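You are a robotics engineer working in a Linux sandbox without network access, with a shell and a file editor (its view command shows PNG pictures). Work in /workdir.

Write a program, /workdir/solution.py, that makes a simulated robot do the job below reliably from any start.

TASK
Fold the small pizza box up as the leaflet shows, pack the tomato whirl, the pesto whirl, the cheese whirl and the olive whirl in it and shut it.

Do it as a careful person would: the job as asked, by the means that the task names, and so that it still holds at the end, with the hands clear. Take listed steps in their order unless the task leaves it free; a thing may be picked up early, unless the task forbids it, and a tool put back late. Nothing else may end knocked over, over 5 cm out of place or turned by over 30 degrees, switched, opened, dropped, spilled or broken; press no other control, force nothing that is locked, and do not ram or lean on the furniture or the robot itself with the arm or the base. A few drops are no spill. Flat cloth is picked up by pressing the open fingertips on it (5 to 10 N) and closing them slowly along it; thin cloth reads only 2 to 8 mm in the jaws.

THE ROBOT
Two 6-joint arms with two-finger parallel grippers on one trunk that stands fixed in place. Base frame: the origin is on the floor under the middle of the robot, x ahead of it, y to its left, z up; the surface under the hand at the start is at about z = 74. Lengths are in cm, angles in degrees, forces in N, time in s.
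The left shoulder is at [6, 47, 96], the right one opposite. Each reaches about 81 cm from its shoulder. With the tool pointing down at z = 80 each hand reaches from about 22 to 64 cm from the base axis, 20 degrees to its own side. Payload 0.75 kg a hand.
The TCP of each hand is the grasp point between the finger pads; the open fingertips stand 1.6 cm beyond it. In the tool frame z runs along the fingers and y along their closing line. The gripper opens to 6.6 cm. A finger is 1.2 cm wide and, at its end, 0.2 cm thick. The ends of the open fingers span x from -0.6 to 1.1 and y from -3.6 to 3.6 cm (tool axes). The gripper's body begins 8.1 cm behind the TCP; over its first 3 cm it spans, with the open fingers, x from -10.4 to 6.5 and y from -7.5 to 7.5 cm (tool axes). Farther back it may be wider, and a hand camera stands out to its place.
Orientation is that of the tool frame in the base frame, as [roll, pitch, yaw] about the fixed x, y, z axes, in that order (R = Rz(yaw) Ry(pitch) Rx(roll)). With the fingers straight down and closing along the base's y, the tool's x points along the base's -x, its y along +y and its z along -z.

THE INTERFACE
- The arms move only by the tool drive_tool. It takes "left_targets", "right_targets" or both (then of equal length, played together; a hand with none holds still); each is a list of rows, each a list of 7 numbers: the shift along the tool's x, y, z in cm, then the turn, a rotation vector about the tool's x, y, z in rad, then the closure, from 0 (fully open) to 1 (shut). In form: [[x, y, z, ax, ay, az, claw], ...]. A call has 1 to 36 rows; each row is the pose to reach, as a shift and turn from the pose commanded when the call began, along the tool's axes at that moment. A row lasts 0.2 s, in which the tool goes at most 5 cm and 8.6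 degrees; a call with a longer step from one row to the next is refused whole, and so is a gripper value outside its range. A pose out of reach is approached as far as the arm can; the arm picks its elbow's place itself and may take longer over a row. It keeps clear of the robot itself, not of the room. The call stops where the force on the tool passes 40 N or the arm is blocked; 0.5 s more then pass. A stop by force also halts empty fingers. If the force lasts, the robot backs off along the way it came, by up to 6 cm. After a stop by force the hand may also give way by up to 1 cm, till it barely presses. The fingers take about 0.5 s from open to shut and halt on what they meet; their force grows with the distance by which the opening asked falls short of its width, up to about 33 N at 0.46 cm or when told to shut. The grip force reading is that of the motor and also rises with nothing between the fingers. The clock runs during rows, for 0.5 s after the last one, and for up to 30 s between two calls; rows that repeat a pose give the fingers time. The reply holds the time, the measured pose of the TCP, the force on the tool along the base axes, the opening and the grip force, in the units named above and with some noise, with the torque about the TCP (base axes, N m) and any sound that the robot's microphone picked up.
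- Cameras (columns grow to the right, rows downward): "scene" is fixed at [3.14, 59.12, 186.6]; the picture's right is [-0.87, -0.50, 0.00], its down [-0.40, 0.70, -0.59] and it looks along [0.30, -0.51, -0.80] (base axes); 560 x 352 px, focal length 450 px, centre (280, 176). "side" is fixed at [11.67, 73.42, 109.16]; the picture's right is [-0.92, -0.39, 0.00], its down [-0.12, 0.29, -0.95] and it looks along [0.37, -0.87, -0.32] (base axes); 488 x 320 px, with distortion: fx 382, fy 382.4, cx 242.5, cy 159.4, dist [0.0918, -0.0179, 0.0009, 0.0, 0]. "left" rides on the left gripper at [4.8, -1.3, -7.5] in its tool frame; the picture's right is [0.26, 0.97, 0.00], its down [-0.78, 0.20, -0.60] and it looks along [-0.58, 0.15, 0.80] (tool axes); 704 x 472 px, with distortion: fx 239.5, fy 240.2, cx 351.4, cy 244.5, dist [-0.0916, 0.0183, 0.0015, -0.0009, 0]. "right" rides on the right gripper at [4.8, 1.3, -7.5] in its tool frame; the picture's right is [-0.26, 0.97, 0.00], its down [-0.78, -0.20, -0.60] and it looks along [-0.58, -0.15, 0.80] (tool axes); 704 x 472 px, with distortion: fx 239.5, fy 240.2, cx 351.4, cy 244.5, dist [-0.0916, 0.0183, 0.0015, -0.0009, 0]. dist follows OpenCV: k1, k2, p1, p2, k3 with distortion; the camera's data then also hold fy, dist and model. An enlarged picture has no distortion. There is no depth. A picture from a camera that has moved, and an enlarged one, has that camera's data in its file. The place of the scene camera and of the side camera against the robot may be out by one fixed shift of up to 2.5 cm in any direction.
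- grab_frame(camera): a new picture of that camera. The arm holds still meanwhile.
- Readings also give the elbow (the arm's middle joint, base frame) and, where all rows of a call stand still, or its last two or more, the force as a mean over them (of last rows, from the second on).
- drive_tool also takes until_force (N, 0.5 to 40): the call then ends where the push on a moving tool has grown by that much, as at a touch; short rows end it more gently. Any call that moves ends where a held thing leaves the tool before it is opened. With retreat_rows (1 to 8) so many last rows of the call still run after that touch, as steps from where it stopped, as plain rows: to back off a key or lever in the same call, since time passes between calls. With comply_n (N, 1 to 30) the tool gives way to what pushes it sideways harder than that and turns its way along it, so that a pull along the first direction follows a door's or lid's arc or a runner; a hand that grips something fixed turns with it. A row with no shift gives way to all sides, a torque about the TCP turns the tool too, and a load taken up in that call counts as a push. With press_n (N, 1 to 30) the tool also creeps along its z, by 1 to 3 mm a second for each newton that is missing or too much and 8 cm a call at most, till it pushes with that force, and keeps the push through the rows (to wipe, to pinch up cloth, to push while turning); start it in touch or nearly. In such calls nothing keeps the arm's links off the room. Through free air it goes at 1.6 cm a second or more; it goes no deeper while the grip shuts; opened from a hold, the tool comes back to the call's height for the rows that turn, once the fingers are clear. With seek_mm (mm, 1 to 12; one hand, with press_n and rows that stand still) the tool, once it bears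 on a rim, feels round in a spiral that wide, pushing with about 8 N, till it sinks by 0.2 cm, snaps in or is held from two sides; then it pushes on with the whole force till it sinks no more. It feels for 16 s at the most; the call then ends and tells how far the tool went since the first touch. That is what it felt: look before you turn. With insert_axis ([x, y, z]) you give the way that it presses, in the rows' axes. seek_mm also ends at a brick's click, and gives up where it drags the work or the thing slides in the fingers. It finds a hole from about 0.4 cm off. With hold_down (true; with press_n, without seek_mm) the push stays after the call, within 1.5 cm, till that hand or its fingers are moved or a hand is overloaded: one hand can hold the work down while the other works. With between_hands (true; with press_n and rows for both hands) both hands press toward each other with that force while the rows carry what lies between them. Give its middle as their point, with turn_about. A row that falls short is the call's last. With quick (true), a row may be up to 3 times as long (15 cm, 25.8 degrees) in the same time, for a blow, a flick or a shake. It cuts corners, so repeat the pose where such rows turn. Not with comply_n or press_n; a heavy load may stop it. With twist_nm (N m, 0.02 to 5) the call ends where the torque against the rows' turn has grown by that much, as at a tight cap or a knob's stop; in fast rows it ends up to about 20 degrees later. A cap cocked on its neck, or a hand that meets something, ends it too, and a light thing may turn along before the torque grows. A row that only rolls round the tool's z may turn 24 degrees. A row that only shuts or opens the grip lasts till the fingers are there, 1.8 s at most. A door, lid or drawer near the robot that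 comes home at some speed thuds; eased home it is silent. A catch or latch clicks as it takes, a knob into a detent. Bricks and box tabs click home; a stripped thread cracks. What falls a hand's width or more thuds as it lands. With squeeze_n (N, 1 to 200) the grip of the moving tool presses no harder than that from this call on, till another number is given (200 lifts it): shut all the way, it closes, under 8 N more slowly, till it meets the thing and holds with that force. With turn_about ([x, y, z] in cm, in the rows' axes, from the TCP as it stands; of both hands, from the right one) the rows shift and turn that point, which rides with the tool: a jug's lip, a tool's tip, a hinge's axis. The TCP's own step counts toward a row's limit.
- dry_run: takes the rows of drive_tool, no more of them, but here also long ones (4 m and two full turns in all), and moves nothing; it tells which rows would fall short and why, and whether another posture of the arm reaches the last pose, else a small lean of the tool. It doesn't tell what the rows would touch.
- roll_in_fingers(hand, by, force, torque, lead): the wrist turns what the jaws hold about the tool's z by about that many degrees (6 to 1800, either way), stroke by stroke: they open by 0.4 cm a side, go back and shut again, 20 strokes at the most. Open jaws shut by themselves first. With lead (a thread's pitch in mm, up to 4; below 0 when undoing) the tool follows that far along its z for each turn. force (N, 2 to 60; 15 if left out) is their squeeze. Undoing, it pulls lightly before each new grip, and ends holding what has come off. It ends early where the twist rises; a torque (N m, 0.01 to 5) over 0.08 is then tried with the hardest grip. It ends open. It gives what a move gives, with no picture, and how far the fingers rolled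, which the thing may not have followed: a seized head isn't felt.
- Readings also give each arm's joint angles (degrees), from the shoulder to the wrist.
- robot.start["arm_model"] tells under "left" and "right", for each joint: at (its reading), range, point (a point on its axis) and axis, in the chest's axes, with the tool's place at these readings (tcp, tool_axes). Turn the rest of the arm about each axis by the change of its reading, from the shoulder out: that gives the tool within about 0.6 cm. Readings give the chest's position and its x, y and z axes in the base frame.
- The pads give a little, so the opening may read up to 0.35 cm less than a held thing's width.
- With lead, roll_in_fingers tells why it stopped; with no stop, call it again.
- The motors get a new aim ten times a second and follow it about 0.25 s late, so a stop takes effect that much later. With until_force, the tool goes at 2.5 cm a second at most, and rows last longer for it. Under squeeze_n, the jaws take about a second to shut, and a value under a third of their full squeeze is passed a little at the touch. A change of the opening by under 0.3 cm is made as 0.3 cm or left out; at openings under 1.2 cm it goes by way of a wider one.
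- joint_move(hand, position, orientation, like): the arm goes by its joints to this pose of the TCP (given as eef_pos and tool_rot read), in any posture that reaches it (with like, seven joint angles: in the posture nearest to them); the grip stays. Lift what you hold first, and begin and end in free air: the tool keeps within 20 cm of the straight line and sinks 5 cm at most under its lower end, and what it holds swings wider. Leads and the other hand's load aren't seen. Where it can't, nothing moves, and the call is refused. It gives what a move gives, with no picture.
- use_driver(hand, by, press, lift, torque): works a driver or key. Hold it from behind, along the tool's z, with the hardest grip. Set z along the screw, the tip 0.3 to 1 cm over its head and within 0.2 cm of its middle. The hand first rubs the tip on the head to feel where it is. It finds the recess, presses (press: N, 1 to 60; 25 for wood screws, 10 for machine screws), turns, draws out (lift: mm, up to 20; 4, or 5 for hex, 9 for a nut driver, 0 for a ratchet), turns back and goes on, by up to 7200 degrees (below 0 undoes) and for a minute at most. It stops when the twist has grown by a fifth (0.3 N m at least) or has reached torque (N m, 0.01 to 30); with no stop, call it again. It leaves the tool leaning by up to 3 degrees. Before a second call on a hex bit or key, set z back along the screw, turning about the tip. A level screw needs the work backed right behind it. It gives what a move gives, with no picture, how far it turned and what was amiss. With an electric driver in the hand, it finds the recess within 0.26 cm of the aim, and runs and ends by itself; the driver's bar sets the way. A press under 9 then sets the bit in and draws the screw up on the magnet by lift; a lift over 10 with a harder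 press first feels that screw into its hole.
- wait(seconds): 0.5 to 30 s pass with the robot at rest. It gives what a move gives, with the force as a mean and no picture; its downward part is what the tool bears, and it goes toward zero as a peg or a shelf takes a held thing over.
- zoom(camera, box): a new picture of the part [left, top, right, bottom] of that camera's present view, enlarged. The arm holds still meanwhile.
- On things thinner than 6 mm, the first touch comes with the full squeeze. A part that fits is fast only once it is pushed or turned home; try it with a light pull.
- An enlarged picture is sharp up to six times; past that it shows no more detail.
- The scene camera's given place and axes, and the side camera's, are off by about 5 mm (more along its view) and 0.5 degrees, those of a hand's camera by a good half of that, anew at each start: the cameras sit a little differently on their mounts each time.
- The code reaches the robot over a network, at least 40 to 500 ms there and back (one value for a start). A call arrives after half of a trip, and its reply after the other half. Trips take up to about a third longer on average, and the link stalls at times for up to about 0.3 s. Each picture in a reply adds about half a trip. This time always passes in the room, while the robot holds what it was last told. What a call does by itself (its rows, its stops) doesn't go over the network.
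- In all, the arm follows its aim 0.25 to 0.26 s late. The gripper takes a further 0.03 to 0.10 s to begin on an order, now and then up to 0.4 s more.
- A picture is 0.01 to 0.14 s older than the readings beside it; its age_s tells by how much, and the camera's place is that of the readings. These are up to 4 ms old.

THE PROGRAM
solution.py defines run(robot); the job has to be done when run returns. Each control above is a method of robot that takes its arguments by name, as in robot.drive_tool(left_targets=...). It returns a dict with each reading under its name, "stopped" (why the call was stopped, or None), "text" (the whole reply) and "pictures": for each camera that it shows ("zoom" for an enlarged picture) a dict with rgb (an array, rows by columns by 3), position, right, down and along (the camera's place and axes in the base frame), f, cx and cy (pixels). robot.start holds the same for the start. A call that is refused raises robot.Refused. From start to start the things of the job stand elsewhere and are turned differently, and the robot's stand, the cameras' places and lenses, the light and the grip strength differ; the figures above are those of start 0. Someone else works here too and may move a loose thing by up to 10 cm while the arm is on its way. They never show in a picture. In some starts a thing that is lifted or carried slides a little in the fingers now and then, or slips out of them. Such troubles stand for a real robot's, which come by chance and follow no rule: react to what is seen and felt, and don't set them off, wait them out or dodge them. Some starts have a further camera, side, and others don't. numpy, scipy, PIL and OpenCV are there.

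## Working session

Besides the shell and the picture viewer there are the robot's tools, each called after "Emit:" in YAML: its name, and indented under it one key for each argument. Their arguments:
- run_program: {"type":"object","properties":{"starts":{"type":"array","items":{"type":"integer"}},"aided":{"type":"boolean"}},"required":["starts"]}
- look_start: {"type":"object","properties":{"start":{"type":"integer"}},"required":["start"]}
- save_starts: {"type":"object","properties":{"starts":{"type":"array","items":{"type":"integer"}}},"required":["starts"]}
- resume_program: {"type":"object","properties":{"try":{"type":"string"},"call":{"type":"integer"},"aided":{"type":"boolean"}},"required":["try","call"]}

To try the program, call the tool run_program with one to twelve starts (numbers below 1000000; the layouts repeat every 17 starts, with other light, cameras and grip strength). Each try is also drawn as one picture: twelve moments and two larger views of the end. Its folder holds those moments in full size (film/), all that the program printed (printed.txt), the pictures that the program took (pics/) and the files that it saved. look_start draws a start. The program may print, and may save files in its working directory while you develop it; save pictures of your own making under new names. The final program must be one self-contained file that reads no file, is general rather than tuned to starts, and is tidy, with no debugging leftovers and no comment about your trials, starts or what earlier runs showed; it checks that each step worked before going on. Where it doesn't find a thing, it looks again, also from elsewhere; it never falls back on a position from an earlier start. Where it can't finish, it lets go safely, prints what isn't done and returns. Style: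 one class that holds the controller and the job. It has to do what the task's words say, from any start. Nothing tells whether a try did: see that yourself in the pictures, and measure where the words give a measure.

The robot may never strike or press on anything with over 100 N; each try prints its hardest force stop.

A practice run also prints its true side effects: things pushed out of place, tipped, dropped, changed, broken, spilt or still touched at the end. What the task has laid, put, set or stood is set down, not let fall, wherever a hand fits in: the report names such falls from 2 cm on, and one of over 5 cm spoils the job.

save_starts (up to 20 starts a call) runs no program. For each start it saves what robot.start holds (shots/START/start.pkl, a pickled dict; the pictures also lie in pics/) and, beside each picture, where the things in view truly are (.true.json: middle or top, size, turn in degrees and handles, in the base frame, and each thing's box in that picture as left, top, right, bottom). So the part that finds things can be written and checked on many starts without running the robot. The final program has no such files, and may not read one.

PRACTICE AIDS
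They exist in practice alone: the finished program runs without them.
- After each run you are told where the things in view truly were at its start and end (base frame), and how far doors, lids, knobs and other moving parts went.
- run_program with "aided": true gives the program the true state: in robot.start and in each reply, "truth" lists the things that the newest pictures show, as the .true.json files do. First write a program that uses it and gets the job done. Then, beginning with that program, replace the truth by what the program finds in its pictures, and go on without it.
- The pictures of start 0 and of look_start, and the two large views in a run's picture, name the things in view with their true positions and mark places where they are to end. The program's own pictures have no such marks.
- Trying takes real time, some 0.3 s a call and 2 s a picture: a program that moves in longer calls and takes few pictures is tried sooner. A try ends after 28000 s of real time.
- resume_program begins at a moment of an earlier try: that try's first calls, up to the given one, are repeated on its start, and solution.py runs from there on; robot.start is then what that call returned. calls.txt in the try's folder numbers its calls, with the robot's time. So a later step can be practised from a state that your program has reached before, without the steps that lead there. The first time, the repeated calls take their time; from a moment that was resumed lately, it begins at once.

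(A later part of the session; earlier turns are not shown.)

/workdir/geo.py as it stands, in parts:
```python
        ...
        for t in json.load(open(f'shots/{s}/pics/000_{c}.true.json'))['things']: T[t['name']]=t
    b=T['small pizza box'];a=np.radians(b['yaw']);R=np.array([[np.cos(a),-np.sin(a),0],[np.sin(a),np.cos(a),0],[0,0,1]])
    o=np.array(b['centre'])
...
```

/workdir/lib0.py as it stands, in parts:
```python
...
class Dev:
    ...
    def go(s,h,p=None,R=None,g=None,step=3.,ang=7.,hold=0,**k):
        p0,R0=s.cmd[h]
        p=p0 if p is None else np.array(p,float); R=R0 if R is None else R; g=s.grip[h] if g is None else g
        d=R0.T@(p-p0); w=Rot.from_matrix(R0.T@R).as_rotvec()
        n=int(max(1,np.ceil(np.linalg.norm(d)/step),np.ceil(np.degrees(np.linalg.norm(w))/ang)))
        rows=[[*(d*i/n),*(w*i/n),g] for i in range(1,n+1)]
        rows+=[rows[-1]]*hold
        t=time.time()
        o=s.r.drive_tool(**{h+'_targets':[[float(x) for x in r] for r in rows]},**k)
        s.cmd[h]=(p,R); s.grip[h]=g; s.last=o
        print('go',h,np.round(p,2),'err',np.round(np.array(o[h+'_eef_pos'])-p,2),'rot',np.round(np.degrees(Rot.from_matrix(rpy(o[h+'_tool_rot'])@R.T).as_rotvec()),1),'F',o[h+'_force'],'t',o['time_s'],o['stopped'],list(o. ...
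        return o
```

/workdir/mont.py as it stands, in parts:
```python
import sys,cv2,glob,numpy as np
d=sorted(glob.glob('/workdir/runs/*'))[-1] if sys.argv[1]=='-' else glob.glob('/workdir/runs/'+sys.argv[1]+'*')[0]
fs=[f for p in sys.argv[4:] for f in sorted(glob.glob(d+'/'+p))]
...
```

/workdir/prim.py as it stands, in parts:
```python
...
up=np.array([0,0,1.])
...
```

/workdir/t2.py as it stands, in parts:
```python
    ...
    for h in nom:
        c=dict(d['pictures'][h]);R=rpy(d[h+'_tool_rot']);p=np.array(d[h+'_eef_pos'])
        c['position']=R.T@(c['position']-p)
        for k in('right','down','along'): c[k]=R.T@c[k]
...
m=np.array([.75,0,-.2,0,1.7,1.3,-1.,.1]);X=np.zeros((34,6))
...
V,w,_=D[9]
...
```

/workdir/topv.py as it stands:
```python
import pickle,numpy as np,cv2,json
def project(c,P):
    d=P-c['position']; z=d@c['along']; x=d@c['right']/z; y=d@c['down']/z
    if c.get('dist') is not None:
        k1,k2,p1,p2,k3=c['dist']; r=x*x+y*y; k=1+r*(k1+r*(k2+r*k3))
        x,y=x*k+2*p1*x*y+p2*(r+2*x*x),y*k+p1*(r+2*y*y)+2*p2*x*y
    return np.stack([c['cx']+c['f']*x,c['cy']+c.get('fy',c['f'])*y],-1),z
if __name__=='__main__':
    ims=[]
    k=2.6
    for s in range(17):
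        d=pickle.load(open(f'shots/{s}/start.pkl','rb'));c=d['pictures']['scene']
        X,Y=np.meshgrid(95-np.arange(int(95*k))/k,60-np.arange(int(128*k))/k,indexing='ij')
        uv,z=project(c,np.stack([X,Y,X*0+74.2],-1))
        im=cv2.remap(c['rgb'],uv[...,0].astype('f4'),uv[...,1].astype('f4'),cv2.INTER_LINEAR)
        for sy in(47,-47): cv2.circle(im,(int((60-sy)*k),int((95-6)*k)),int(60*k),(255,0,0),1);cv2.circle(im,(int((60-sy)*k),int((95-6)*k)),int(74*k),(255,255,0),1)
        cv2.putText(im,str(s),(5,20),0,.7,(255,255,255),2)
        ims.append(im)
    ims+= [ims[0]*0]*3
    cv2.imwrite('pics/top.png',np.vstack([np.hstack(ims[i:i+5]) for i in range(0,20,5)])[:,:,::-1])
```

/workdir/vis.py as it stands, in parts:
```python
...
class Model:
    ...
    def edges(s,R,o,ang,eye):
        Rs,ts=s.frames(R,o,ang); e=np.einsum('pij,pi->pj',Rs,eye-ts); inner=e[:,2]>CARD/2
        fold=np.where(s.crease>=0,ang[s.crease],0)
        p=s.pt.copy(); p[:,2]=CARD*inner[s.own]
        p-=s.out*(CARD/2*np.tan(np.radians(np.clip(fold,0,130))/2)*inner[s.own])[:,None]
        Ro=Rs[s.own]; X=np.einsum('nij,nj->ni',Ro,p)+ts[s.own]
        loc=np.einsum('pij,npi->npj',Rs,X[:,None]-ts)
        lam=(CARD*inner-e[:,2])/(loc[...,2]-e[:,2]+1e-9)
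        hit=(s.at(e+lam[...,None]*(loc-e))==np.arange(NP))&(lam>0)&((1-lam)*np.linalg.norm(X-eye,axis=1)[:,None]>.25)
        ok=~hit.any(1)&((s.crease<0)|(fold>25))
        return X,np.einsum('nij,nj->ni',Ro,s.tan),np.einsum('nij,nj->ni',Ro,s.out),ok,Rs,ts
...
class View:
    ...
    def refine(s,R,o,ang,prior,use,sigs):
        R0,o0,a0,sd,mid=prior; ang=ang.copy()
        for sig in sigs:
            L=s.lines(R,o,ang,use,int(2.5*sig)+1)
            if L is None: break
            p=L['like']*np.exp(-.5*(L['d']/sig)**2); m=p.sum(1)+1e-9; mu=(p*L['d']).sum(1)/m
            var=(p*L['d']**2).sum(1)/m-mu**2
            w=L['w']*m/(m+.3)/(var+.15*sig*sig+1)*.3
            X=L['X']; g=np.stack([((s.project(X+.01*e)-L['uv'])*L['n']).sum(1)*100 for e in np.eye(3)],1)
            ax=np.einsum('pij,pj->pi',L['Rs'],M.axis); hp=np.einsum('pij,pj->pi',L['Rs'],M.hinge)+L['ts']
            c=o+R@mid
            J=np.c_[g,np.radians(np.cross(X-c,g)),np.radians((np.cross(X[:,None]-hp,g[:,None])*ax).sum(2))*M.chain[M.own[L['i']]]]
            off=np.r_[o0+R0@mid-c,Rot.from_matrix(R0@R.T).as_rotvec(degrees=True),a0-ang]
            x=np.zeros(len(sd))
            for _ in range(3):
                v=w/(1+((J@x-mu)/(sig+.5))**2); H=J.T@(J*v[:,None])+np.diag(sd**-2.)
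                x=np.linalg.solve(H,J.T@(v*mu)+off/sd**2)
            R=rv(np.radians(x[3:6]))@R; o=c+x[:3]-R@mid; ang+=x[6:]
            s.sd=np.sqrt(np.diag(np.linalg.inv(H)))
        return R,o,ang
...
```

```bash
cd /workdir; mkdir -p old; mv dev.py prim.py lib0.py vis.py t1.py t2.py geo.py kin.py topv.py old/; cat > p0_head.py <<'E'
"""Fold the small pizza box as its leaflet shows, pack the four whirls in it and shut it.

Lengths are in cm, angles in degrees and forces in N. The box frame has its origin under the
middle of the base, x toward the right side wall, y toward the lid and z up.
"""
import re
from types import SimpleNamespace

import cv2
import numpy as np
from scipy.spatial.transform import Rotation

HANDS = ("left", "right")
UP = np.array([0.0, 0.0, 1.0])
DOWN = np.diag([-1.0, 1.0, -1.0])

# The gripper and the arm.
OPEN = 6.6
TIP = np.array([0.3, 0.0, 1.6])
FINGER = np.array([[1.56, 1.37, -1.4], [0.99, -0.02, 1.6], [-0.01, -0.03, 1.6], [-1.04, 0.23, -1.4]])
JOINTS = [0, 1, 3, 4, 5, 6]
STICTION = np.array([0.2, 1.1, 0.5, 0.25, 0.25, 0.25])
STIFFNESS = np.array([130.0, 115.0, 170.0, 20.0, 60.0, 20.0])

# The blank: name, parent, a point of the crease, the way out from it, and the right half's outline.
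CARD = 0.3
SPINE = [
    ("base", None, (0, 0), (0, 1), [(8.15, -8.65), (8.15, 8.65)]),
    ("front", "base", (0, -8.65), (0, -1), [(8.3, -8.65), (8.3, -13.75)]),
    ("top", "front", (0, -13.75), (0, -1), [(7.9, -13.75), (7.9, -14.5)]),
    ("inner", "top", (0, -14.5), (0, -1),
     [(7.9, -14.5), (7.6, -19.5), (6.2, -19.5), (6.1, -19.8), (2.9, -19.8), (2.8, -19.5)]),
    ("back", "base", (0, 8.65), (0, 1), [(8.15, 8.65), (8.15, 13.75)]),
    ("lid", "back", (0, 13.75), (0, 1), [(7.7, 13.75), (7.7, 14.35), (7.7, 29.3), (7.7, 30.05)]),
    ("flap", "lid", (0, 30.05), (0, 1), [(7.15, 30.05), (6.05, 34.35)]),
]
PAIRS = [
    ("side", "base", (8.15, 0), (1, 0), [(8.15, -8.33), (13.25, -8.33), (13.25, 8.33), (8.15, 8.33)]),
    ("front ear", "side", (10.8, -8.33), (0, -1),
     [(8.44, -8.33), (13.1, -8.33), (13.1, -12.4), (12.1, -14.35), (8.44, -14.35)]),
    ("back ear", "side", (10.8, 8.33), (0, 1),
     [(8.44, 8.33), (13.1, 8.33), (13.1, 12.15), (12.1, 14.15), (8.44, 14.15)]),
    ("wing", "lid", (7.7, 22), (1, 0),
     [(7.7, 14.35), (8.7, 14.6), (9.6, 15.35), (10.8, 16.8), (12, 19.1), (12, 27.75), (7.7, 29.3)]),
]
SLOT = [(2.65, -8.33), (6.35, -8.33), (6.35, -7.87), (2.65, -7.87)]
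SIDES = {"right": 1, "left": -1}

# What is estimated: each arm's joint offsets, the box's place and turn, and the angle of each crease.
OFFSETS = {"left": slice(0, 6), "right": slice(6, 12)}
PLACE, TURN, FOLDS = slice(12, 15), slice(15, 18), slice(18, 33)


class Stuck(Exception):
    """A step could not be done."""


class PizzaBoxJob:
    def __init__(self, robot):
        self.robot = robot
        self.reading = robot.start
        self.random = np.random.default_rng(0)
        self.state = np.zeros(FOLDS.stop)
        self.state[PLACE] = 40, 10, 74
        self.spread = np.diag(np.r_[[1.5, 1.5, 1.5, 2.5, 3, 3.5] * 2, 30, 30, 0.3, 0.1, 0.1, 90, [0.2] * 15] ** 2)
        self.build_blank()
        self.arms = {hand: self.build_arm(hand) for hand in HANDS}

    # ------------------------------------------------------------------ geometry

    @staticmethod
    def rot(axis, degrees=1.0):
        return cv2.Rodrigues(np.radians(np.asarray(axis, float) * degrees))[0]

    @staticmethod
    def rotvec(matrix):
        return Rotation.from_matrix(matrix).as_rotvec(degrees=True)

    @staticmethod
    def unit(vector):
        return vector / (np.linalg.norm(vector, axis=-1, keepdims=True) + 1e-9)

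    @staticmethod
    def wrap(degrees):
        return (degrees + 180) % 360 - 180

    def pointing(self, yaw, lean=0.0, toward=0.0):
        """Fingers down and turned by yaw, then leant so that the tips point toward an azimuth."""
        return self.rot(self.rot(UP, toward) @ [0, -1, 0], lean) @ self.rot(UP, yaw) @ DOWN

E
cat > p1_arm.py <<'E'
    # ------------------------------------------------------------------ the arms

    def build_arm(self, hand):
        model = self.reading["arm_model"][hand]
        chest, axes = np.array(self.reading["chest position"]), np.array(self.reading["chest axes"])
        arm = SimpleNamespace(
            zero=np.array(model["at"])[JOINTS],
            limits=np.array(model["range"])[JOINTS].T,
            points=np.array(model["point"])[JOINTS] @ axes + chest,
            axes=self.unit(np.array(model["axis"])[JOINTS] @ axes),
            tcp=np.array(model["tcp"]) @ axes + chest,
            frame=Rotation.from_matrix((np.array(model["tool_axes"]) @ axes).T).as_matrix(),
            sag=np.zeros(6), sense=np.zeros(6), load=np.zeros(6), gap=OPEN, mount=np.zeros(6), masks={})
        tcp, frame = self.read_pose(hand)
        level = self.pointing(np.round(self.rotvec(frame @ DOWN)[2] / 15) * 15)
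        arm.sent = tcp, level if np.linalg.norm(self.rotvec(frame @ level.T)) < 2.5 else frame
        arm.aim = self.joints(hand)
        return arm

    def read_pose(self, hand):
        turn = Rotation.from_euler("xyz", self.reading[hand + "_tool_rot"], degrees=True)
        return np.array(self.reading[hand + "_eef_pos"], float), turn.as_matrix()

    def joints(self, hand):
        return np.array(self.reading[hand + "_joint angles"], float)[JOINTS]

    def forward(self, hand, joints):
        """The fingertips' middle, the tool's axes, and each joint's point and axis."""
        arm = self.arms[hand]
        turn, shift, points, axes = np.eye(3), np.zeros(3), [], []
        for point, axis, angle in zip(arm.points, arm.axes, joints - arm.zero):
            points.append(turn @ point + shift)
            axes.append(turn @ axis)
            turn = turn @ self.rot(axis, angle)
            shift = points[-1] - turn @ point
        frame = turn @ arm.frame
        return turn @ arm.tcp + shift + frame @ TIP, frame, np.array(points), np.array(axes)

    def inverse(self, hand, tip, frame, seed, margin=0.0):
        """The joint readings at which the hand truly has this pose, and by how much they miss it."""
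        low, high = self.arms[hand].limits
        offsets, joints = self.state[OFFSETS[hand]], np.array(seed, float)
        for _ in range(40):
            at, axes_now, points, axes = self.forward(hand, joints + offsets)
            error = np.r_[tip - at, 0.35 * self.rotvec(frame @ axes_now.T)]
            if np.abs(error).max() < 2e-3:
                break
            slope = np.c_[np.radians(np.cross(axes, at - points)), 0.35 * axes].T
            step = slope.T @ np.linalg.solve(slope @ slope.T + 1e-4 * np.eye(6), error)
            joints = np.clip(joints + step * min(1, 17 / np.abs(step).max()), low + margin, high - margin)
        return joints, np.linalg.norm(error)

    def pose(self, hand):
        """Where the fingertips' middle and the tool's axes truly are."""
        return self.forward(hand, self.joints(hand) + self.state[OFFSETS[hand]])[:2]

    def opening(self, hand):
        return self.reading[hand + "_opening"]

    @staticmethod
    def goal(tip=None, frame=None, gap=None, push=(0, 0, 0), finger=0.0):
        """A pose and opening to reach, and the force to exert there at this place along the jaws."""
        return SimpleNamespace(tip=tip, frame=frame, gap=gap, push=np.array(push, float), finger=finger)

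    def plan(self, hand, goals, step, turn, hold):
        """Rows of joint angles, with the lead that the soft and sticky joints need to get there."""
        arm = self.arms[hand]
        offsets = self.state[OFFSETS[hand]]
        joints, sense, load, gap = arm.aim, arm.sense, arm.load, arm.gap
        tip, frame = self.forward(hand, joints + offsets)[:2]
        rows, before = [], None
        for goal in goals:
            end_tip = tip if goal.tip is None else np.array(goal.tip, float)
            end_frame = frame if goal.frame is None else goal.frame
            end_gap = gap if goal.gap is None else goal.gap
            swing = self.rotvec(end_frame @ frame.T)
            end_load = np.r_[goal.push, np.cross(end_frame[:, 1] * goal.finger, goal.push)]
            count = int(np.ceil(max(1, np.linalg.norm(end_tip - tip) / step, np.linalg.norm(swing) / turn,
                                    np.linalg.norm(end_load[:3] - load[:3]) / 5)))
            for part in np.arange(1, count + 1) / count:
                at = tip + part * (end_tip - tip)
                wrench = load + part * (end_load - load)
                reached, miss = self.inverse(hand, at, self.rot(swing, part) @ frame, joints)
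                if miss > 0.5:
                    raise Stuck(f"the {hand} hand can't reach {np.round(at, 1)}")
                points, axes = self.forward(hand, reached + offsets)[2:]
                levers = np.c_[np.cross(axes, at - points), axes] / 100
                lead = np.degrees(levers @ wrench / STIFFNESS)
                if before is None:
                    before = joints + np.degrees(levers @ load / STIFFNESS)
                sense = np.clip(sense + (reached + lead - before) / 0.15, -1, 1)
                joints, before = reached, reached + lead
                rows.append(SimpleNamespace(aim=joints, sense=sense, load=wrench, gap=gap + part * (end_gap - gap),
                                            joints=before + arm.sag + STICTION * sense))
            tip, frame, gap, load = end_tip, end_frame, end_gap, end_load
        return rows + rows[-1:] * hold

    def move(self, hand, *goals, step=2.5, turn=6.0, hold=0, **options):
        """Go through the goals. False if a force or the robot's own body stopped the hand."""
        arm = self.arms[hand]
        queue, (last_tcp, last_frame) = [], arm.sent
        for row in self.plan(hand, goals, step, turn, hold):
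            tip, frame = self.forward(hand, row.joints)[:2]
            shift, swing = tip - frame @ TIP - last_tcp, self.rotvec(frame @ last_frame.T)
            count = int(np.ceil(max(1, np.linalg.norm(shift) / 4.8, np.linalg.norm(swing) / 8.3)))
            for part in np.arange(1, count + 1) / count:
                queue.append((last_tcp + part * shift, self.rot(swing, part) @ last_frame, row))
            last_tcp, last_frame = queue[-1][:2]
        for first in range(0, len(queue), 36):
            chunk, (origin, axes) = queue[first:first + 36], arm.sent
            rows = [np.r_[(tcp - origin) @ axes, np.radians(self.rotvec(axes.T @ frame)),
                          np.clip(1 - row.gap / OPEN, 0, 1)].tolist() for tcp, frame, row in chunk]
            self.reading = self.robot.drive_tool(**{hand + "_targets": rows}, **options)
            tcp, frame, row = chunk[-1]
            stopped = self.reading["stopped"]
            if stopped:
                number = re.search(r"row (\d+)", stopped)
                row = chunk[min(int(number.group(1)), len(chunk)) - 1][2] if number else row
                arm.sent, arm.aim, arm.gap = self.read_pose(hand), self.joints(hand), row.gap
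                arm.sense, arm.load = np.zeros(6), np.zeros(6)
                return False
            arm.sent, arm.aim, arm.sense, arm.load, arm.gap = (tcp, frame), row.aim, row.sense, row.load, row.gap
        return "out of reach" not in self.reading["text"]

    def settle(self, hand, tip, frame=None, gap=None, within=0.15, **options):
        """Reach a pose in free air exactly, and learn how far the joints sag there."""
        arm = self.arms[hand]
        for _ in range(3):
            if not self.move(hand, self.goal(tip, frame, gap), **options):
                return False
            lag = arm.aim - self.joints(hand)
            if np.abs(lag).max() > 5:
                return False
            arm.sag = np.clip(arm.sag + 0.8 * lag, -3, 3)
            if np.linalg.norm(self.pose(hand)[0] - tip) < within:
                break
        return True

E
cat > p2_box.py <<'E'
    # ------------------------------------------------------------------ the box

    def build_blank(self):
        """The panels, a map of which one covers each spot of the flat blank, and points along their edges."""
        panels = [(name, parent, crease, out, np.array(half + [(-x, y) for x, y in half[::-1]], float))
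                  for name, parent, crease, out, half in SPINE]
        for side, sign in SIDES.items():
            flip = np.array([sign, 1.0])
            panels += [(f"{side} {name}", f"{side} side" if parent == "side" else parent, flip * crease, flip * out,
                        flip * outline) for name, parent, crease, out, outline in PAIRS]
        self.index = {panel[0]: i for i, panel in enumerate(panels)}
        self.parent = [self.index.get(panel[1], -1) for panel in panels]
        self.crease = np.array([[*panel[2], CARD / 2] for panel in panels])
        self.outward = np.array([[*panel[3], 0.0] for panel in panels])
        self.hinge = np.cross(self.outward, UP)
        self.carried = np.zeros((len(panels), len(panels)), bool)
        self.sheet = np.full((1200, 600), -1, np.int16)
        for i, panel in enumerate(panels):
            cv2.fillPoly(self.sheet, [np.round((panel[4] + [15, 22]) * 320).astype(np.int32)], i, shift=4)
            if i:
                self.carried[i] = self.carried[self.parent[i]]
                self.carried[i, i] = True
        loops = [(i, panel[4], 1) for i, panel in enumerate(panels)]
        loops += [(0, np.array(SLOT) * [sign, 1], -1) for sign in SIDES.values()]
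        rows = []
        for i, corners, solid in loops:
            following = np.roll(corners, -1, 0)
            way = solid * np.sign(np.sum(corners[:, 0] * following[:, 1] - corners[:, 1] * following[:, 0]))
            for start, end in zip(corners, following):
                length, along = np.linalg.norm(end - start), self.unit(end - start)
                out, count = way * np.array([along[1], -along[0]]), round(length / 0.7)
                for k in range(count):
                    point = start + (k + 0.5) / count * (end - start)
                    other = self.panel_at(point + 0.08 * out)
                    fold = -1 if other < 0 else other if self.parent[other] == i else i if self.parent[i] == other else -1
                    rows.append([i, fold, *point, 0, *along, 0, *out, 0, length / count])
        rows = np.array(rows)
        self.rim = SimpleNamespace(panel=rows[:, 0].astype(int), fold=rows[:, 1].astype(int), point=rows[:, 2:5],
                                   along=rows[:, 5:8], out=rows[:, 8:11], length=rows[:, 11])

    def panel_at(self, flat):
        cell = np.clip(np.round((flat[..., :2] + [15, 22]) * 20), 0, [599, 1199]).astype(int)
        return self.sheet[cell[..., 1], cell[..., 0]]

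    def panel_frames(self, state):
        """The turn and shift that take each panel from the flat blank to its place in the room."""
        roll, pitch, yaw = state[TURN]
        turns, shifts = [self.rot([roll, pitch, 0]) @ self.rot(UP, yaw)], [state[PLACE]]
        for i, angle in list(enumerate(state[FOLDS]))[1:]:
            parent = self.parent[i]
            turns.append(turns[parent] @ self.rot(self.hinge[i], angle))
            shifts.append(shifts[parent] + (turns[parent] - turns[i]) @ self.crease[i])
        return np.array(turns), np.array(shifts)

    @property
    def yaw(self):
        return self.state[TURN][2]

    def way(self, x, y, z=0.0):
        """A direction of the box frame in the room."""
        return self.rot(UP, self.yaw) @ [x, y, z]

    def spot(self, x, y, z=0.0):
        """A point of the box frame in the room."""
        return self.state[PLACE] + self.way(x, y, z)

    def angle(self, *names):
        return sum(self.state[FOLDS][self.index[name]] for name in names)

    def expect(self, name, angle, doubt):
        """Forget what was seen of a crease."""
        i = FOLDS.start + self.index[name]
        self.state[i] = angle
        self.spread[i], self.spread[:, i] = 0, 0
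        self.spread[i, i] = doubt ** 2

    def disturb(self, shift=1.0, turn=4.0, folds=0.7):
        """Allow for the box having been touched."""
        self.spread += np.diag(np.r_[np.zeros(12), shift, shift, 0, 0, 0, turn, 0, [folds] * 14] ** 2)

E
cat > p3_see.py <<'E'
    # ------------------------------------------------------------------ seeing

    def take(self, hand):
        """A new picture of a hand's camera."""
        self.reading = self.robot.grab_frame(camera=hand)
        return self.prepare(hand, self.reading["pictures"][hand])

    def prepare(self, hand, picture):
        """A picture's colours and its camera's place on the tool."""
        tcp, frame = self.read_pose(hand)
        joints = self.joints(hand)
        tip, frame = self.forward(hand, joints)[:2]
        axes = Rotation.from_matrix(np.array([picture[key] for key in ("right", "down", "along")]).T).as_matrix()
        logs = np.log(cv2.GaussianBlur(picture["rgb"].astype(np.float32), (0, 0), 0.7) + 6)
        view = SimpleNamespace(
            hand=hand, joints=joints, rgb=picture["rgb"], gap=self.opening(hand), size=np.array(logs.shape[1::-1]),
            seat=(np.array(picture["position"]) - tip) @ frame + TIP, sight=frame.T @ axes,
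            focal=np.array([picture["f"], picture.get("fy") or picture["f"]]),
            centre=np.array([picture["cx"], picture["cy"]], float),
            lens=np.zeros(5) if picture.get("dist") is None else np.array(picture["dist"], float),
            light=logs.mean(2), warm=logs[..., 0] - logs[..., 2])
        view.warm -= np.clip(np.median(view.warm[-60:, np.r_[:90, -90:0]]), -0.2, 0.2)
        view.card = np.clip((view.warm - 0.2) / 0.12, 0, 1)
        view.free = 1 - cv2.dilate(self.dark_parts(view) | self.own_fingers(view), np.ones((7, 7)))
        view.layers = np.dstack([view.light, view.warm, view.card, view.free]).astype(np.float32)
        return view

    @staticmethod
    def dark_parts(view):
        """Broad, dark and colourless patches: the arms and the tray."""
        dark = ((np.abs(cv2.blur(view.warm, (3, 3))) < 0.17) & (view.light < np.log(95))).astype(np.uint8)
        dark = cv2.morphologyEx(dark, cv2.MORPH_OPEN, np.ones((3, 3)))
        dark = cv2.morphologyEx(dark, cv2.MORPH_CLOSE, np.ones((5, 5)))
        count, patches = cv2.connectedComponents(dark)
        broad = np.zeros(count, np.uint8)
        broad[np.unique(patches[cv2.morphologyEx(dark, cv2.MORPH_OPEN, np.ones((15, 15))) > 0])] = 1
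        return broad[patches]

    def own_fingers(self, view):
        mask = np.zeros(view.light.shape, np.uint8)
        camera = self.on_tool(view, self.arms[view.hand].mount)
        for sign in (1, -1):
            outer, first, second, inner = self.project(view, camera, (FINGER + [0, view.gap / 2, 0]) * [1, sign, 1])
            wedge = [first + 700 * self.unit(outer - first), first, second, second + 700 * self.unit(inner - second)]
            cv2.fillConvexPoly(mask, np.round(wedge).astype(np.int32), 1)
        return mask

    def on_tool(self, view, mount):
        return view.seat + mount[:3], self.rot(mount[3:]) @ view.sight

    def camera(self, view, state):
        """Where the camera truly was, its axes, and the points and axes of the joints that carried it."""
        tip, frame, points, axes = self.forward(view.hand, view.joints + state[OFFSETS[view.hand]])
        seat, sight = self.on_tool(view, self.arms[view.hand].mount)
        return tip + frame @ (seat - TIP), frame @ sight, points, axes

    @staticmethod
    def project(view, camera, points):
        local = (points - camera[0]) @ camera[1]
        depth = np.maximum(local[..., 2], 0.05)
        x, y = local[..., 0] / depth, local[..., 1] / depth
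        k1, k2, p1, p2, k3 = view.lens
        r = np.minimum(x * x + y * y, 6)
        k = 1 + r * (k1 + r * (k2 + r * k3))
        bent = [x * k + 2 * p1 * x * y + p2 * (r + 2 * x * x), y * k + p1 * (r + 2 * y * y) + 2 * p2 * x * y]
        return np.stack(bent, -1) * view.focal + view.centre

    @staticmethod
    def sample(layer, pixels):
        pixels = np.clip(pixels, -9, 9999).astype(np.float32)
        return cv2.remap(layer, pixels[..., 0], pixels[..., 1], cv2.INTER_LINEAR)

    def find_mount(self, view):
        """How the camera sits on the hand, from the outlines of the two open fingers."""
        points, tangents = [], []
        for sign in (1, -1):
            corners = (FINGER + [0, view.gap / 2, 0]) * [1, sign, 1]
            for start, end, count in zip(corners, corners[1:], (10, 4, 10)):
                points += [start + (k + 1) / (count + 1) * (end - start) for k in range(count)]
                tangents += [sign * (end - start)] * count
        points, tangents = np.array(points), np.array(tangents)
        grey, doubt, best = np.exp(view.light), np.array([0.35, 0.35, 0.45, 0.3, 0.3, 0.3]), (-1, None)
        for attempt in range(8):
            mount = self.random.normal(0, doubt) * (attempt > 0)
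            for reach in (20, 14, 8, 5, 3, 2):
                pixels = self.project(view, self.on_tool(view, mount), points)
                along = self.unit(self.project(view, self.on_tool(view, mount), points + 0.01 * tangents) - pixels)
                normal, steps = along[:, ::-1] * [-1, 1], np.arange(-reach, reach + 0.1, 0.25)
                profile = self.sample(grey, pixels[:, None] + steps[:, None] * normal[:, None])
                rise = (profile[:, 4:] - profile[:, :-4]) / (profile[:, :-4] + 20)
                miss, strength = steps[2:-2][rise.argmax(1)], np.clip(rise.max(1) / 0.15, 0, 1)
                slope = np.array([((self.project(view, self.on_tool(view, mount + 0.01 * unit), points) - pixels)
                                   * normal).sum(1) * 100 for unit in np.eye(6)]).T
                step = np.zeros(6)
                for _ in range(4):
                    weight = strength / (1 + ((slope @ step - miss) / (0.3 * reach)) ** 2)
                    step = np.linalg.solve(slope.T @ (slope * weight[:, None]) + np.diag(doubt ** -2),
                                           slope.T @ (weight * miss) - mount / doubt ** 2)
                mount = mount + step
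            best = max(best, (weight.mean(), mount), key=lambda fit: fit[0])
        return best

    def edges(self, view, state, panels, reach):
        """Where these panels' edges should show, and how much like an edge the picture is across each."""
        rim, camera = self.rim, self.camera(view, state)
        turns, shifts = self.panel_frames(state)
        eye = np.einsum("pij,pi->pj", turns, camera[0] - shifts)
        face = CARD * (eye[:, 2] > CARD / 2)
        fold = np.where(rim.fold >= 0, state[FOLDS][rim.fold], 0)
        i = np.flatnonzero(panels[rim.panel] & ((rim.fold < 0) | (fold > 25)))
        own = rim.panel[i]
        inset = face[own] / 2 * np.tan(np.radians(np.clip(fold[i], 0, 130)) / 2)
        flat = rim.point[i] + face[own, None] * UP - inset[:, None] * rim.out[i]
        points = np.einsum("nij,nj->ni", turns[own], flat) + shifts[own]
        pixels = self.project(view, camera, points)
        local = (points[None] - shifts[:, None]) @ turns - eye[:, None]
        part = (face - eye[:, 2])[:, None] / (local[..., 2] + 1e-9)
        hidden = self.panel_at(eye[:, None] + part[..., None] * local) == np.arange(len(turns))[:, None]
        hidden &= (part > 0) & ((1 - part) * np.linalg.norm(points - camera[0], axis=1) > 0.25)
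        shown = ~hidden.any(0) & ((pixels > 4) & (pixels < view.size - 5)).all(1)
        if shown.sum() < 2:
            return None
        i, own, points, pixels = i[shown], own[shown], points[shown], pixels[shown]
        moves = np.stack([self.project(view, camera, points + 0.01 * unit) - pixels for unit in np.eye(3)], 2) * 100
        along = np.einsum("nij,njk,nk->ni", moves, turns[own], rim.along[i]) * rim.length[i, None]
        normal = self.unit(along)[:, ::-1] * [1, -1]
        slope = np.einsum("ni,nij->nj", normal, moves)
        outward = np.sign(np.einsum("nj,njk,nk->n", slope, turns[own], rim.out[i]))[:, None]
        normal, slope, steps = normal * outward, slope * outward, np.arange(-reach - 3, reach + 4)
        line = pixels[:, None] + steps[:, None] * normal[:, None]
        profile = sum(self.sample(view.layers, line + k * along[:, None]) for k in (-0.3, 0, 0.3)) / 3
        change = np.linalg.norm(profile[:, 2:, :2] - profile[:, :-2, :2], axis=2) / 0.1
        middle = change[:, 2:-2]
        peak = np.clip(middle / (np.maximum(change[:, 1:-3], change[:, 3:-1]) + 1e-6), 0, 1) ** 4
        free = np.minimum(profile[:, :-6, 3], profile[:, 6:, 3]) > 0.99
        like = middle ** 2 / (1 + middle ** 2) * peak * (0.1 + 0.9 * profile[:, :-6, 2]) * free
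        return SimpleNamespace(own=own, points=points, pixels=pixels, slope=slope, like=like, steps=steps[3:-3],
                               weight=np.clip(np.linalg.norm(along, axis=1) / 10, 0, 1), free=free[:, reach],
                               camera=camera, turns=turns, shifts=shifts)

    def agreement(self, view, state, panels, blur=1.5):
        """The evidence for these panels being there, and how much of their edges is in view."""
        edges = self.edges(view, state, panels, int(2 * blur) + 1)
        if edges is None:
            return 0.0, 0.0
        found = (edges.like * np.exp(-0.5 * (edges.steps / blur) ** 2)).max(1)
        weight = edges.weight * edges.free
        return (weight * (found - 0.3)).sum(), weight.sum()

    def refine(self, view, state, panels, blurs):
        """Pull the model's edges onto the picture's, against what was known before."""
        prior = information = np.linalg.inv(self.spread)
        for blur in blurs:
            edges = self.edges(view, state, panels, int(2.5 * blur) + 1)
            if edges is None:
                break
            odds = edges.like * np.exp(-0.5 * (edges.steps / blur) ** 2)
            total = odds.sum(1) + 1e-9
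            miss = odds @ edges.steps / total
            scatter = odds @ edges.steps ** 2 / total - miss ** 2
            weight = 0.3 * edges.weight * total / (total + 0.3) / (scatter + 0.15 * blur ** 2 + 1)

            def swing(pivots, axes):
                arms = np.cross(edges.points[:, None] - pivots, edges.slope[:, None])
                return np.radians((arms * axes).sum(2))

            creases = np.einsum("pij,pj->pi", edges.turns, self.crease) + edges.shifts
            hinges = np.einsum("pij,pj->pi", edges.turns, self.hinge)
            slope = np.zeros((len(miss), len(state)))
            slope[:, OFFSETS[view.hand]] = -swing(*edges.camera[2:])
            slope[:, PLACE] = edges.slope
            slope[:, TURN] = swing(state[PLACE], np.eye(3))
            slope[:, FOLDS] = swing(creases, hinges) * self.carried[edges.own]
            step = np.zeros(len(state))
            for _ in range(3):
                robust = weight / (1 + ((slope @ step - miss) / (blur + 0.5)) ** 2)
                information = slope.T @ (slope * robust[:, None]) + prior
                step = np.linalg.solve(information, slope.T @ (robust * miss) + prior @ (self.state - state))
            state = state + step
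        return state, information

    def surprise(self, state):
        change = state - self.state
        return change @ np.linalg.solve(self.spread, change)

    def fit(self, view, starts=()):
        """Update the estimate from a picture. False if the box isn't found where it is expected."""
        doubts = np.sqrt(np.diag(self.spread)[FOLDS])
        loose = doubts > 6
        firm = ~self.carried[:, loose].any(1)
        everything = np.ones(len(loose), bool)
        if not len(starts):
            root = np.linalg.cholesky(self.spread)
            starts = [self.state + root @ self.random.normal(0, 1.2, len(root)) * (k > 0) for k in range(10)]
        fits = []
        for k, start in enumerate(starts):
            start = np.r_[start[:FOLDS.start], self.state[FOLDS]]
            state = self.refine(view, start, firm, (16, 12, 9, 6, 4, 3, 2))[0]
            evidence, amount = self.agreement(view, state, firm)
            fits.append((evidence - 0.3 * self.surprise(state), state))
            if k >= 1 and max(fit[0] for fit in fits) > max(0.45 * amount, 25):
                break
        state = max(fits, key=lambda fit: fit[0])[1]
        for _ in range(2 if loose.sum() > 1 else 1):
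            for i in np.flatnonzero(loose):
                later = loose & self.carried[:, i] & (np.arange(len(loose)) != i)
                panels = self.carried[:, i] & ~self.carried[:, later].any(1)
                mean = self.state[FOLDS][i]
                angles = np.arange(max(mean - 3 * doubts[i], -60 if i in self.ears else 0), min(mean + 3 * doubts[i], 180), 2.5)
                scores = []
                for angle in angles:
                    state[FOLDS.start + i] = angle
                    scores.append(self.agreement(view, state, panels, 2.5)[0] - 0.3 * ((angle - mean) / doubts[i]) ** 2)
                state[FOLDS.start + i] = angles[np.argmax(scores)]
        state, information = self.refine(view, state, everything, (3, 2.5, 2, 1.5, 1.2))
        evidence, amount = self.agreement(view, state, everything)
        self.last_fit = state, evidence, amount, self.surprise(state)
        if evidence < max(8, 0.2 * amount):
            return False
        self.state, self.spread = state, np.linalg.inv(information)
        return True

    @property
    def ears(self):
        return [i for name, i in self.index.items() if name.endswith("ear")]

    def candidates(self, view, reach, swing):
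        """Likely places of the box around the expected one, by the card's colour in and around its outline."""
        upright = np.r_[self.state[:12], 0, 0, self.state[PLACE][2], 0, 0, 0, self.state[FOLDS]]
        turns, shifts = self.panel_frames(upright)
        rim, pick = self.rim, np.flatnonzero(self.rim.fold < 0)[::3]
        points, signs = [], []
        for offset in (-1.2, 1.2):
            flat, own = rim.point[pick] + offset * rim.out[pick], rim.panel[pick]
            placed = np.einsum("nij,nj->ni", turns[own], flat) + shifts[own]
            keep = (self.panel_at(flat) < 0) & (placed[:, 2] < shifts[0][2] + 1) if offset > 0 else own >= 0
            points.append(placed[keep])
            signs.append(np.full(keep.sum(), -np.sign(offset) / max(keep.sum(), 1)))
        points, signs = np.vstack(points), np.concatenate(signs)
        card = view.card * np.clip((0.95 - view.warm) / 0.15, 0, 1)
        layer = cv2.GaussianBlur(((2 * card - 1) * view.free).astype(np.float32), (0, 0), 3)
        grid = np.arange(-reach, reach + 0.1, 1.5)
        places = np.stack(np.meshgrid(grid, grid, [0.0]), -1).reshape(-1, 3) + [*self.state[PLACE][:2], 0]
        camera, found = self.camera(view, self.state), []
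        for yaw in self.yaw + np.arange(-swing, swing + 0.1, 6):
            pixels = self.project(view, camera, points @ self.rot(UP, yaw).T + places[:, None])
            scores = self.sample(layer, pixels) @ signs
            found.append((scores.max(), *places[scores.argmax(), :2], yaw))
        starts = []
        for _, x, y, yaw in sorted(found, reverse=True)[:8]:
            starts.append(self.state.copy())
            starts[-1][[PLACE.start, PLACE.start + 1, TURN.stop - 1]] = x, y, yaw
        return starts

    def look(self, hand):
        """Look at the box from where the hand is; if it has been moved, search for it."""
        view = self.take(hand)
        self.spread[OFFSETS[hand], OFFSETS[hand]] += np.diag([0.1, 0.1, 0.15, 0.3, 0.3, 0.2]) ** 2
        self.disturb(0.05, 0.2, 0.1)
        if self.fit(view):
            return True
        self.disturb(8, 20)
        return self.fit(view, self.candidates(view, 12, 36))

    def find_box(self):
        """Calibrate both cameras and find the flat blank."""
        views = [self.prepare(hand, self.reading["pictures"][hand]) for hand in HANDS]
        for view in views:
            self.arms[view.hand].mount = self.find_mount(view)[1]
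        self.state[TURN] = 0, 0, 180
        view = self.prepare("left", self.reading["pictures"]["left"])
        return self.fit(view, self.candidates(view, 27, 177))

E
cat > p4_job.py <<'E'
E
cat > p9_tail.py <<'E'

def run(robot):
    PizzaBoxJob(robot).run()
E
cat > build.sh <<'E'
cat /workdir/p0_head.py /workdir/p1_arm.py /workdir/p2_box.py /workdir/p3_see.py /workdir/p4_job.py /workdir/p9_tail.py > /workdir/job.py
E
cat > dev.py <<'E'
import os,sys,pickle,time,traceback
os.environ.setdefault('OPENBLAS_NUM_THREADS','1')
from job import *
np.set_printoptions(suppress=True,precision=2,linewidth=220)
NM={'front wall':'front','wall top':'top','inner wall':'inner','back wall':'back','lid flap':'flap','right lid wing':'right wing','left lid wing':'left wing'}
def short(n): return ''.join(w[0] for w in n.split()) if ' ' in n else n[:2]
class Link:
    def __init__(s,r,n=0): s.r=r; s.start=r.start; s.n=n; s.T={}; s.fresh={}; s.note(r.start); s.Refused=r.Refused
    def note(s,o):
        s.fresh={}
        for t in o.get('truth',[]):
            n=t['name'].replace('small pizza box','').strip(); s.fresh[NM.get(n,n) or 'box']=t
        s.T.update(s.fresh)
    def __getattr__(s,k):
        f=getattr(s.r,k)
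        def g(**a):
            o=f(**a); s.n+=1; s.note(o)
            ex=[l[:170] for l in o['text'].split('\n') if not l.startswith(('left_','right_','time_s','chest','left joints','right joints','stops so far'))]
            if ex and k=='drive_tool': print('   !!',s.n,ex)
            return o
        return g
class Dev(PizzaBoxJob):
    def __init__(s,robot,state=None):
        if not getattr(robot,'offline',0): sys.stdout=open('log.txt','w',buffering=1)
        if state:
            s.__dict__.update(pickle.load(open(state if state[0]=='/' else '/workdir/runs/'+state,'rb'))); s.robot=Link(robot,s.calls); s.robot.T={**s.T,**s.robot.T}; s.build_blank()
        else: super().__init__(Link(robot))
        s.dump=True
    def save(s,name):
        s.calls=s.robot.n; s.T=s.robot.T; s.reading={k:v for k,v in s.reading.items() if k!='pictures'}
        pickle.dump({k:v for k,v in s.__dict__.items() if k not in('robot','sheet')},open(name+'.pkl','wb')); print('SAVED',name,'at call',s.calls)
    def tr(s,fresh=False):
        T=s.robot.fresh if fresh else s.robot.T; b=T.get('box')
        return (f"{b['centre'][0]},{b['centre'][1]},{b['yaw']%360:.0f} {b['tilt'] or ''} " if b else '')+' '.join(f"{short(n)}={t['now']:.0f}" for n,t in T.items() if 'now' in t and abs(t['now'])>1.5 and n in s.robot.fresh)
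    def draw(s,view,state):
        im=view.rgb.copy(); e=s.edges(view,state,np.ones(15,bool),3)
        if e:
            for uv,l,f in zip(e.pixels,e.like.max(1),e.free):
                if f: cv2.circle(im,tuple(np.round(uv*8).astype(int)),10,(0,255,0) if l>.35 else (255,0,0),-1,cv2.LINE_AA,3)
        return im
    def fit(s,view,starts=()):
        pri=(s.state.copy(),s.spread.copy()); t=time.time(); ok=super().fit(view,starts); st,ev,am,su=s.last_fit; T=s.robot.fresh
        b=s.robot.T.get('box'); e=f"({st[12]-b['centre'][0]:.1f},{st[13]-b['centre'][1]:.1f},{s.wrap(st[17]-b['yaw']):.0f})" if b else ''
        sd=np.sqrt(np.diag(s.spread))
        a=' '.join(f"{short(n)}={st[18+i]:.0f}"+(f"/{T[n]['now']:.0f}" if n in T else '')+(f"~{sd[18+i]:.0f}" if sd[18+i]>4 else '') for n,i in s.index.items() if i and(pri[1][18+i,18+i]>36 or(n in T and abs(T[n]['now']-st[18+i])>4)))
        print(f" {s.robot.n} look {view.hand[0]} {'ok' if ok else 'FAIL'} {ev:.0f}/{am:.0f} s{su:.0f} box {st[12]:.1f},{st[13]:.1f},{st[17]:.0f} err{e} {a}")
        if s.dump:
            cv2.imwrite(f'v{s.robot.n:03d}.jpg',s.draw(view,st)[:,:,::-1])
            pickle.dump((pri,starts,{k:v for k,v in s.reading.items() if k!='pictures'},view.hand,{h:a.mount for h,a in s.arms.items()},T),open(f'v{s.robot.n:03d}.pk','wb'))
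        return ok
    def snap(s,name,p=None,r=10,cam='side'):
        if not hasattr(s,'cams'): s.cams={}
        if cam not in s.cams: s.cams[cam]={k:v for k,v in s.robot.grab_frame(camera=cam)['pictures'][cam].items()}
        c=s.cams[cam]; d=(s.spot(0,0,3) if p is None else p)-c['position']; z=d@c['along']; u=c['cx']+c['f']*(d@c['right'])/z; v=c['cy']+c['f']*(d@c['down'])/z; w=c['f']*r/z; H,W=c['rgb'].shape[:2]
        o=s.robot.zoom(camera=cam,box=[int(x) for x in np.clip([u-1.5*w,v-w,u+1.5*w,v+w],0,[W,H,W,H])]); cv2.imwrite(name+'.png',o['pictures']['zoom']['rgb'][:,:,::-1])
def guard(f):
    def run(robot):
        try: f(robot)
        except Exception as e: print(''.join(l for l in traceback.format_exc().splitlines(True) if '^^' not in l and '~~' not in l)[-700:])
    return run
class Off:
    offline=1; Refused=Exception
    def __init__(s,n):
        import json
        s.start=pickle.load(open(f'/workdir/shots/{n}/start.pkl','rb')); s.start['truth']=[t for c in s.start['pictures'] for t in json.load(open(f'/workdir/shots/{n}/pics/000_{c}.true.json'))['things']]
E
sh build.sh; cat > t1.py <<'E'
from dev import *
ims=[]
for n in range(17):
    t=time.time(); d=Dev(Off(n)); d.dump=False; d.find_box(); v=d.prepare('left',d.reading['pictures']['left'])
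    print('   ',n,d.arms['left'].mount,d.state[:6],round(time.time()-t,1)); ims.append(cv2.resize(d.draw(v,d.last_fit[0]),None,fx=.45,fy=.45,interpolation=cv2.INTER_AREA))
ims+=[ims[0]*0]*3
cv2.imwrite('pics/m.png',np.vstack([np.hstack(ims[i:i+5]) for i in range(0,20,5)])[:,:,::-1])
E
python3 t1.py
```

```text
 0 look l ok 43/144 s2 box 32.3,11.1,212 err(-0.9,-0.4,3) 
    0 [ 0.11 -0.26  0.26  0.09  0.08 -0.01] [-0.   -0.34 -0.34  2.86 -1.38 -0.05] 1.1
 0 look l ok 52/108 s2 box 41.9,13.7,175 err(0.8,0.7,-0) 
    1 [-0.31  0.06 -0.03 -0.1  -0.02  0.19] [ 0.01 -0.25 -0.14 -3.54  0.01  0.05] 1.0
 0 look l ok 31/71 s1 box 53.5,22.0,157 err(0.5,0.4,-1) 
    2 [ 0.15 -0.11 -0.29 -0.05  0.09  0.07] [ 0.03 -0.36 -0.22 -2.14  0.02  0.04] 1.0
 0 look l ok 47/102 s0 box 38.4,13.3,203 err(-0.2,0.2,0) 
    3 [ 0.15 -0.03  0.13  0.04 -0.06 -0.1 ] [ 0.01 -0.08 -0.06  0.48 -0.08 -0.06] 0.9
 0 look l ok 37/86 s1 box 47.5,12.5,181 err(1.2,0.4,-1) 
    4 [ 0.15  0.23  0.22 -0.01  0.01 -0.03] [ 0.02 -0.08 -0.36 -1.46 -2.6  -0.06] 1.1
 0 look l ok 53/101 s1 box 43.4,12.2,170 err(-0.6,-0.5,-2) 
    5 [ 0.03 -0.02 -0.46  0.06  0.04 -0.17] [ 0.01 -0.02  0.25 -0.81  2.4   0.08] 0.9
 0 look l ok 43/113 s0 box 40.7,9.4,151 err(-0.4,-0.3,-0) 
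    6 [ 0.41 -0.05 -0.29  0.11  0.01 -0.2 ] [-0.01 -0.26 -0.12  1.18  0.19  0.03] 1.0
 0 look l ok 60/113 s0 box 40.7,7.6,182 err(-0.4,-0.2,-1) 
    7 [ 0.42  0.04 -0.63 -0.07 -0.   -0.04] [-0.   -0.04  0.04  0.51  0.56 -0.01] 1.0
 0 look l ok 54/104 s1 box 43.9,9.8,170 err(0.8,-1.5,-4) 
    8 [ 0.13 -0.29 -0.03  0.23  0.03 -0.25] [ 0.   -0.11 -0.24  2.59 -1.63  0.03] 1.0
 0 look l ok 55/107 s1 box 42.8,6.4,182 err(-1.5,-0.2,1) 
    9 [ 0.36 -0.   -0.23  0.13  0.07 -0.2 ] [-0.   -0.38  0.1   1.46  2.65 -0.06] 0.9
 0 look l ok 60/105 s0 box 35.9,14.3,181 err(0.8,-0.2,-2) 
    10 [-0.19  0.17 -0.22  0.17  0.01 -0.3 ] [ 0.   -0.03 -0.16  0.73 -1.34 -0.03] 0.9
 0 look l ok 30/114 s1 box 49.1,10.8,178 err(-0.5,1.0,3) 
    11 [ 0.06  0.09  0.06 -0.06  0.04  0.  ] [ 0.02 -0.11  0.07 -1.66  1.14  0.09] 1.1
 0 look l ok 54/99 s1 box 49.2,20.9,173 err(-0.2,0.5,1) 
    12 [ 0.08  0.03  0.3   0.    0.03 -0.01] [ 0.03 -0.16 -0.11 -1.42 -0.22  0.04] 0.9
 0 look l ok 67/138 s2 box 32.3,10.3,198 err(-0.9,-0.6,-2) 
    13 [ 0.17 -0.08  0.15  0.06  0.07 -0.04] [-0.01 -0.17  0.01  3.13  0.97 -0.16] 1.0
 0 look l ok 62/111 s0 box 33.0,11.6,161 err(-0.1,0.4,0) 
    14 [ 0.2   0.19 -0.56  0.12 -0.   -0.29] [-0.01 -0.    0.03 -0.61  0.27  0.03] 1.0
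 0 look l ok 31/110 s2 box 30.6,18.8,252 err(-0.4,-0.5,0) 
    15 [-0.11  0.02  0.18  0.07 -0.08 -0.02] [ 0.02 -0.14 -0.09  2.1   0.16 -0.16] 1.2
 0 look l ok 66/136 s0 box 34.7,9.5,174 err(-0.9,-0.2,1) 
    16 [-0.15  0.21  0.11  0.01 -0.05 -0.06] [-0.01 -0.2  -0.03  1.02  0.75 -0.03] 1.0
```

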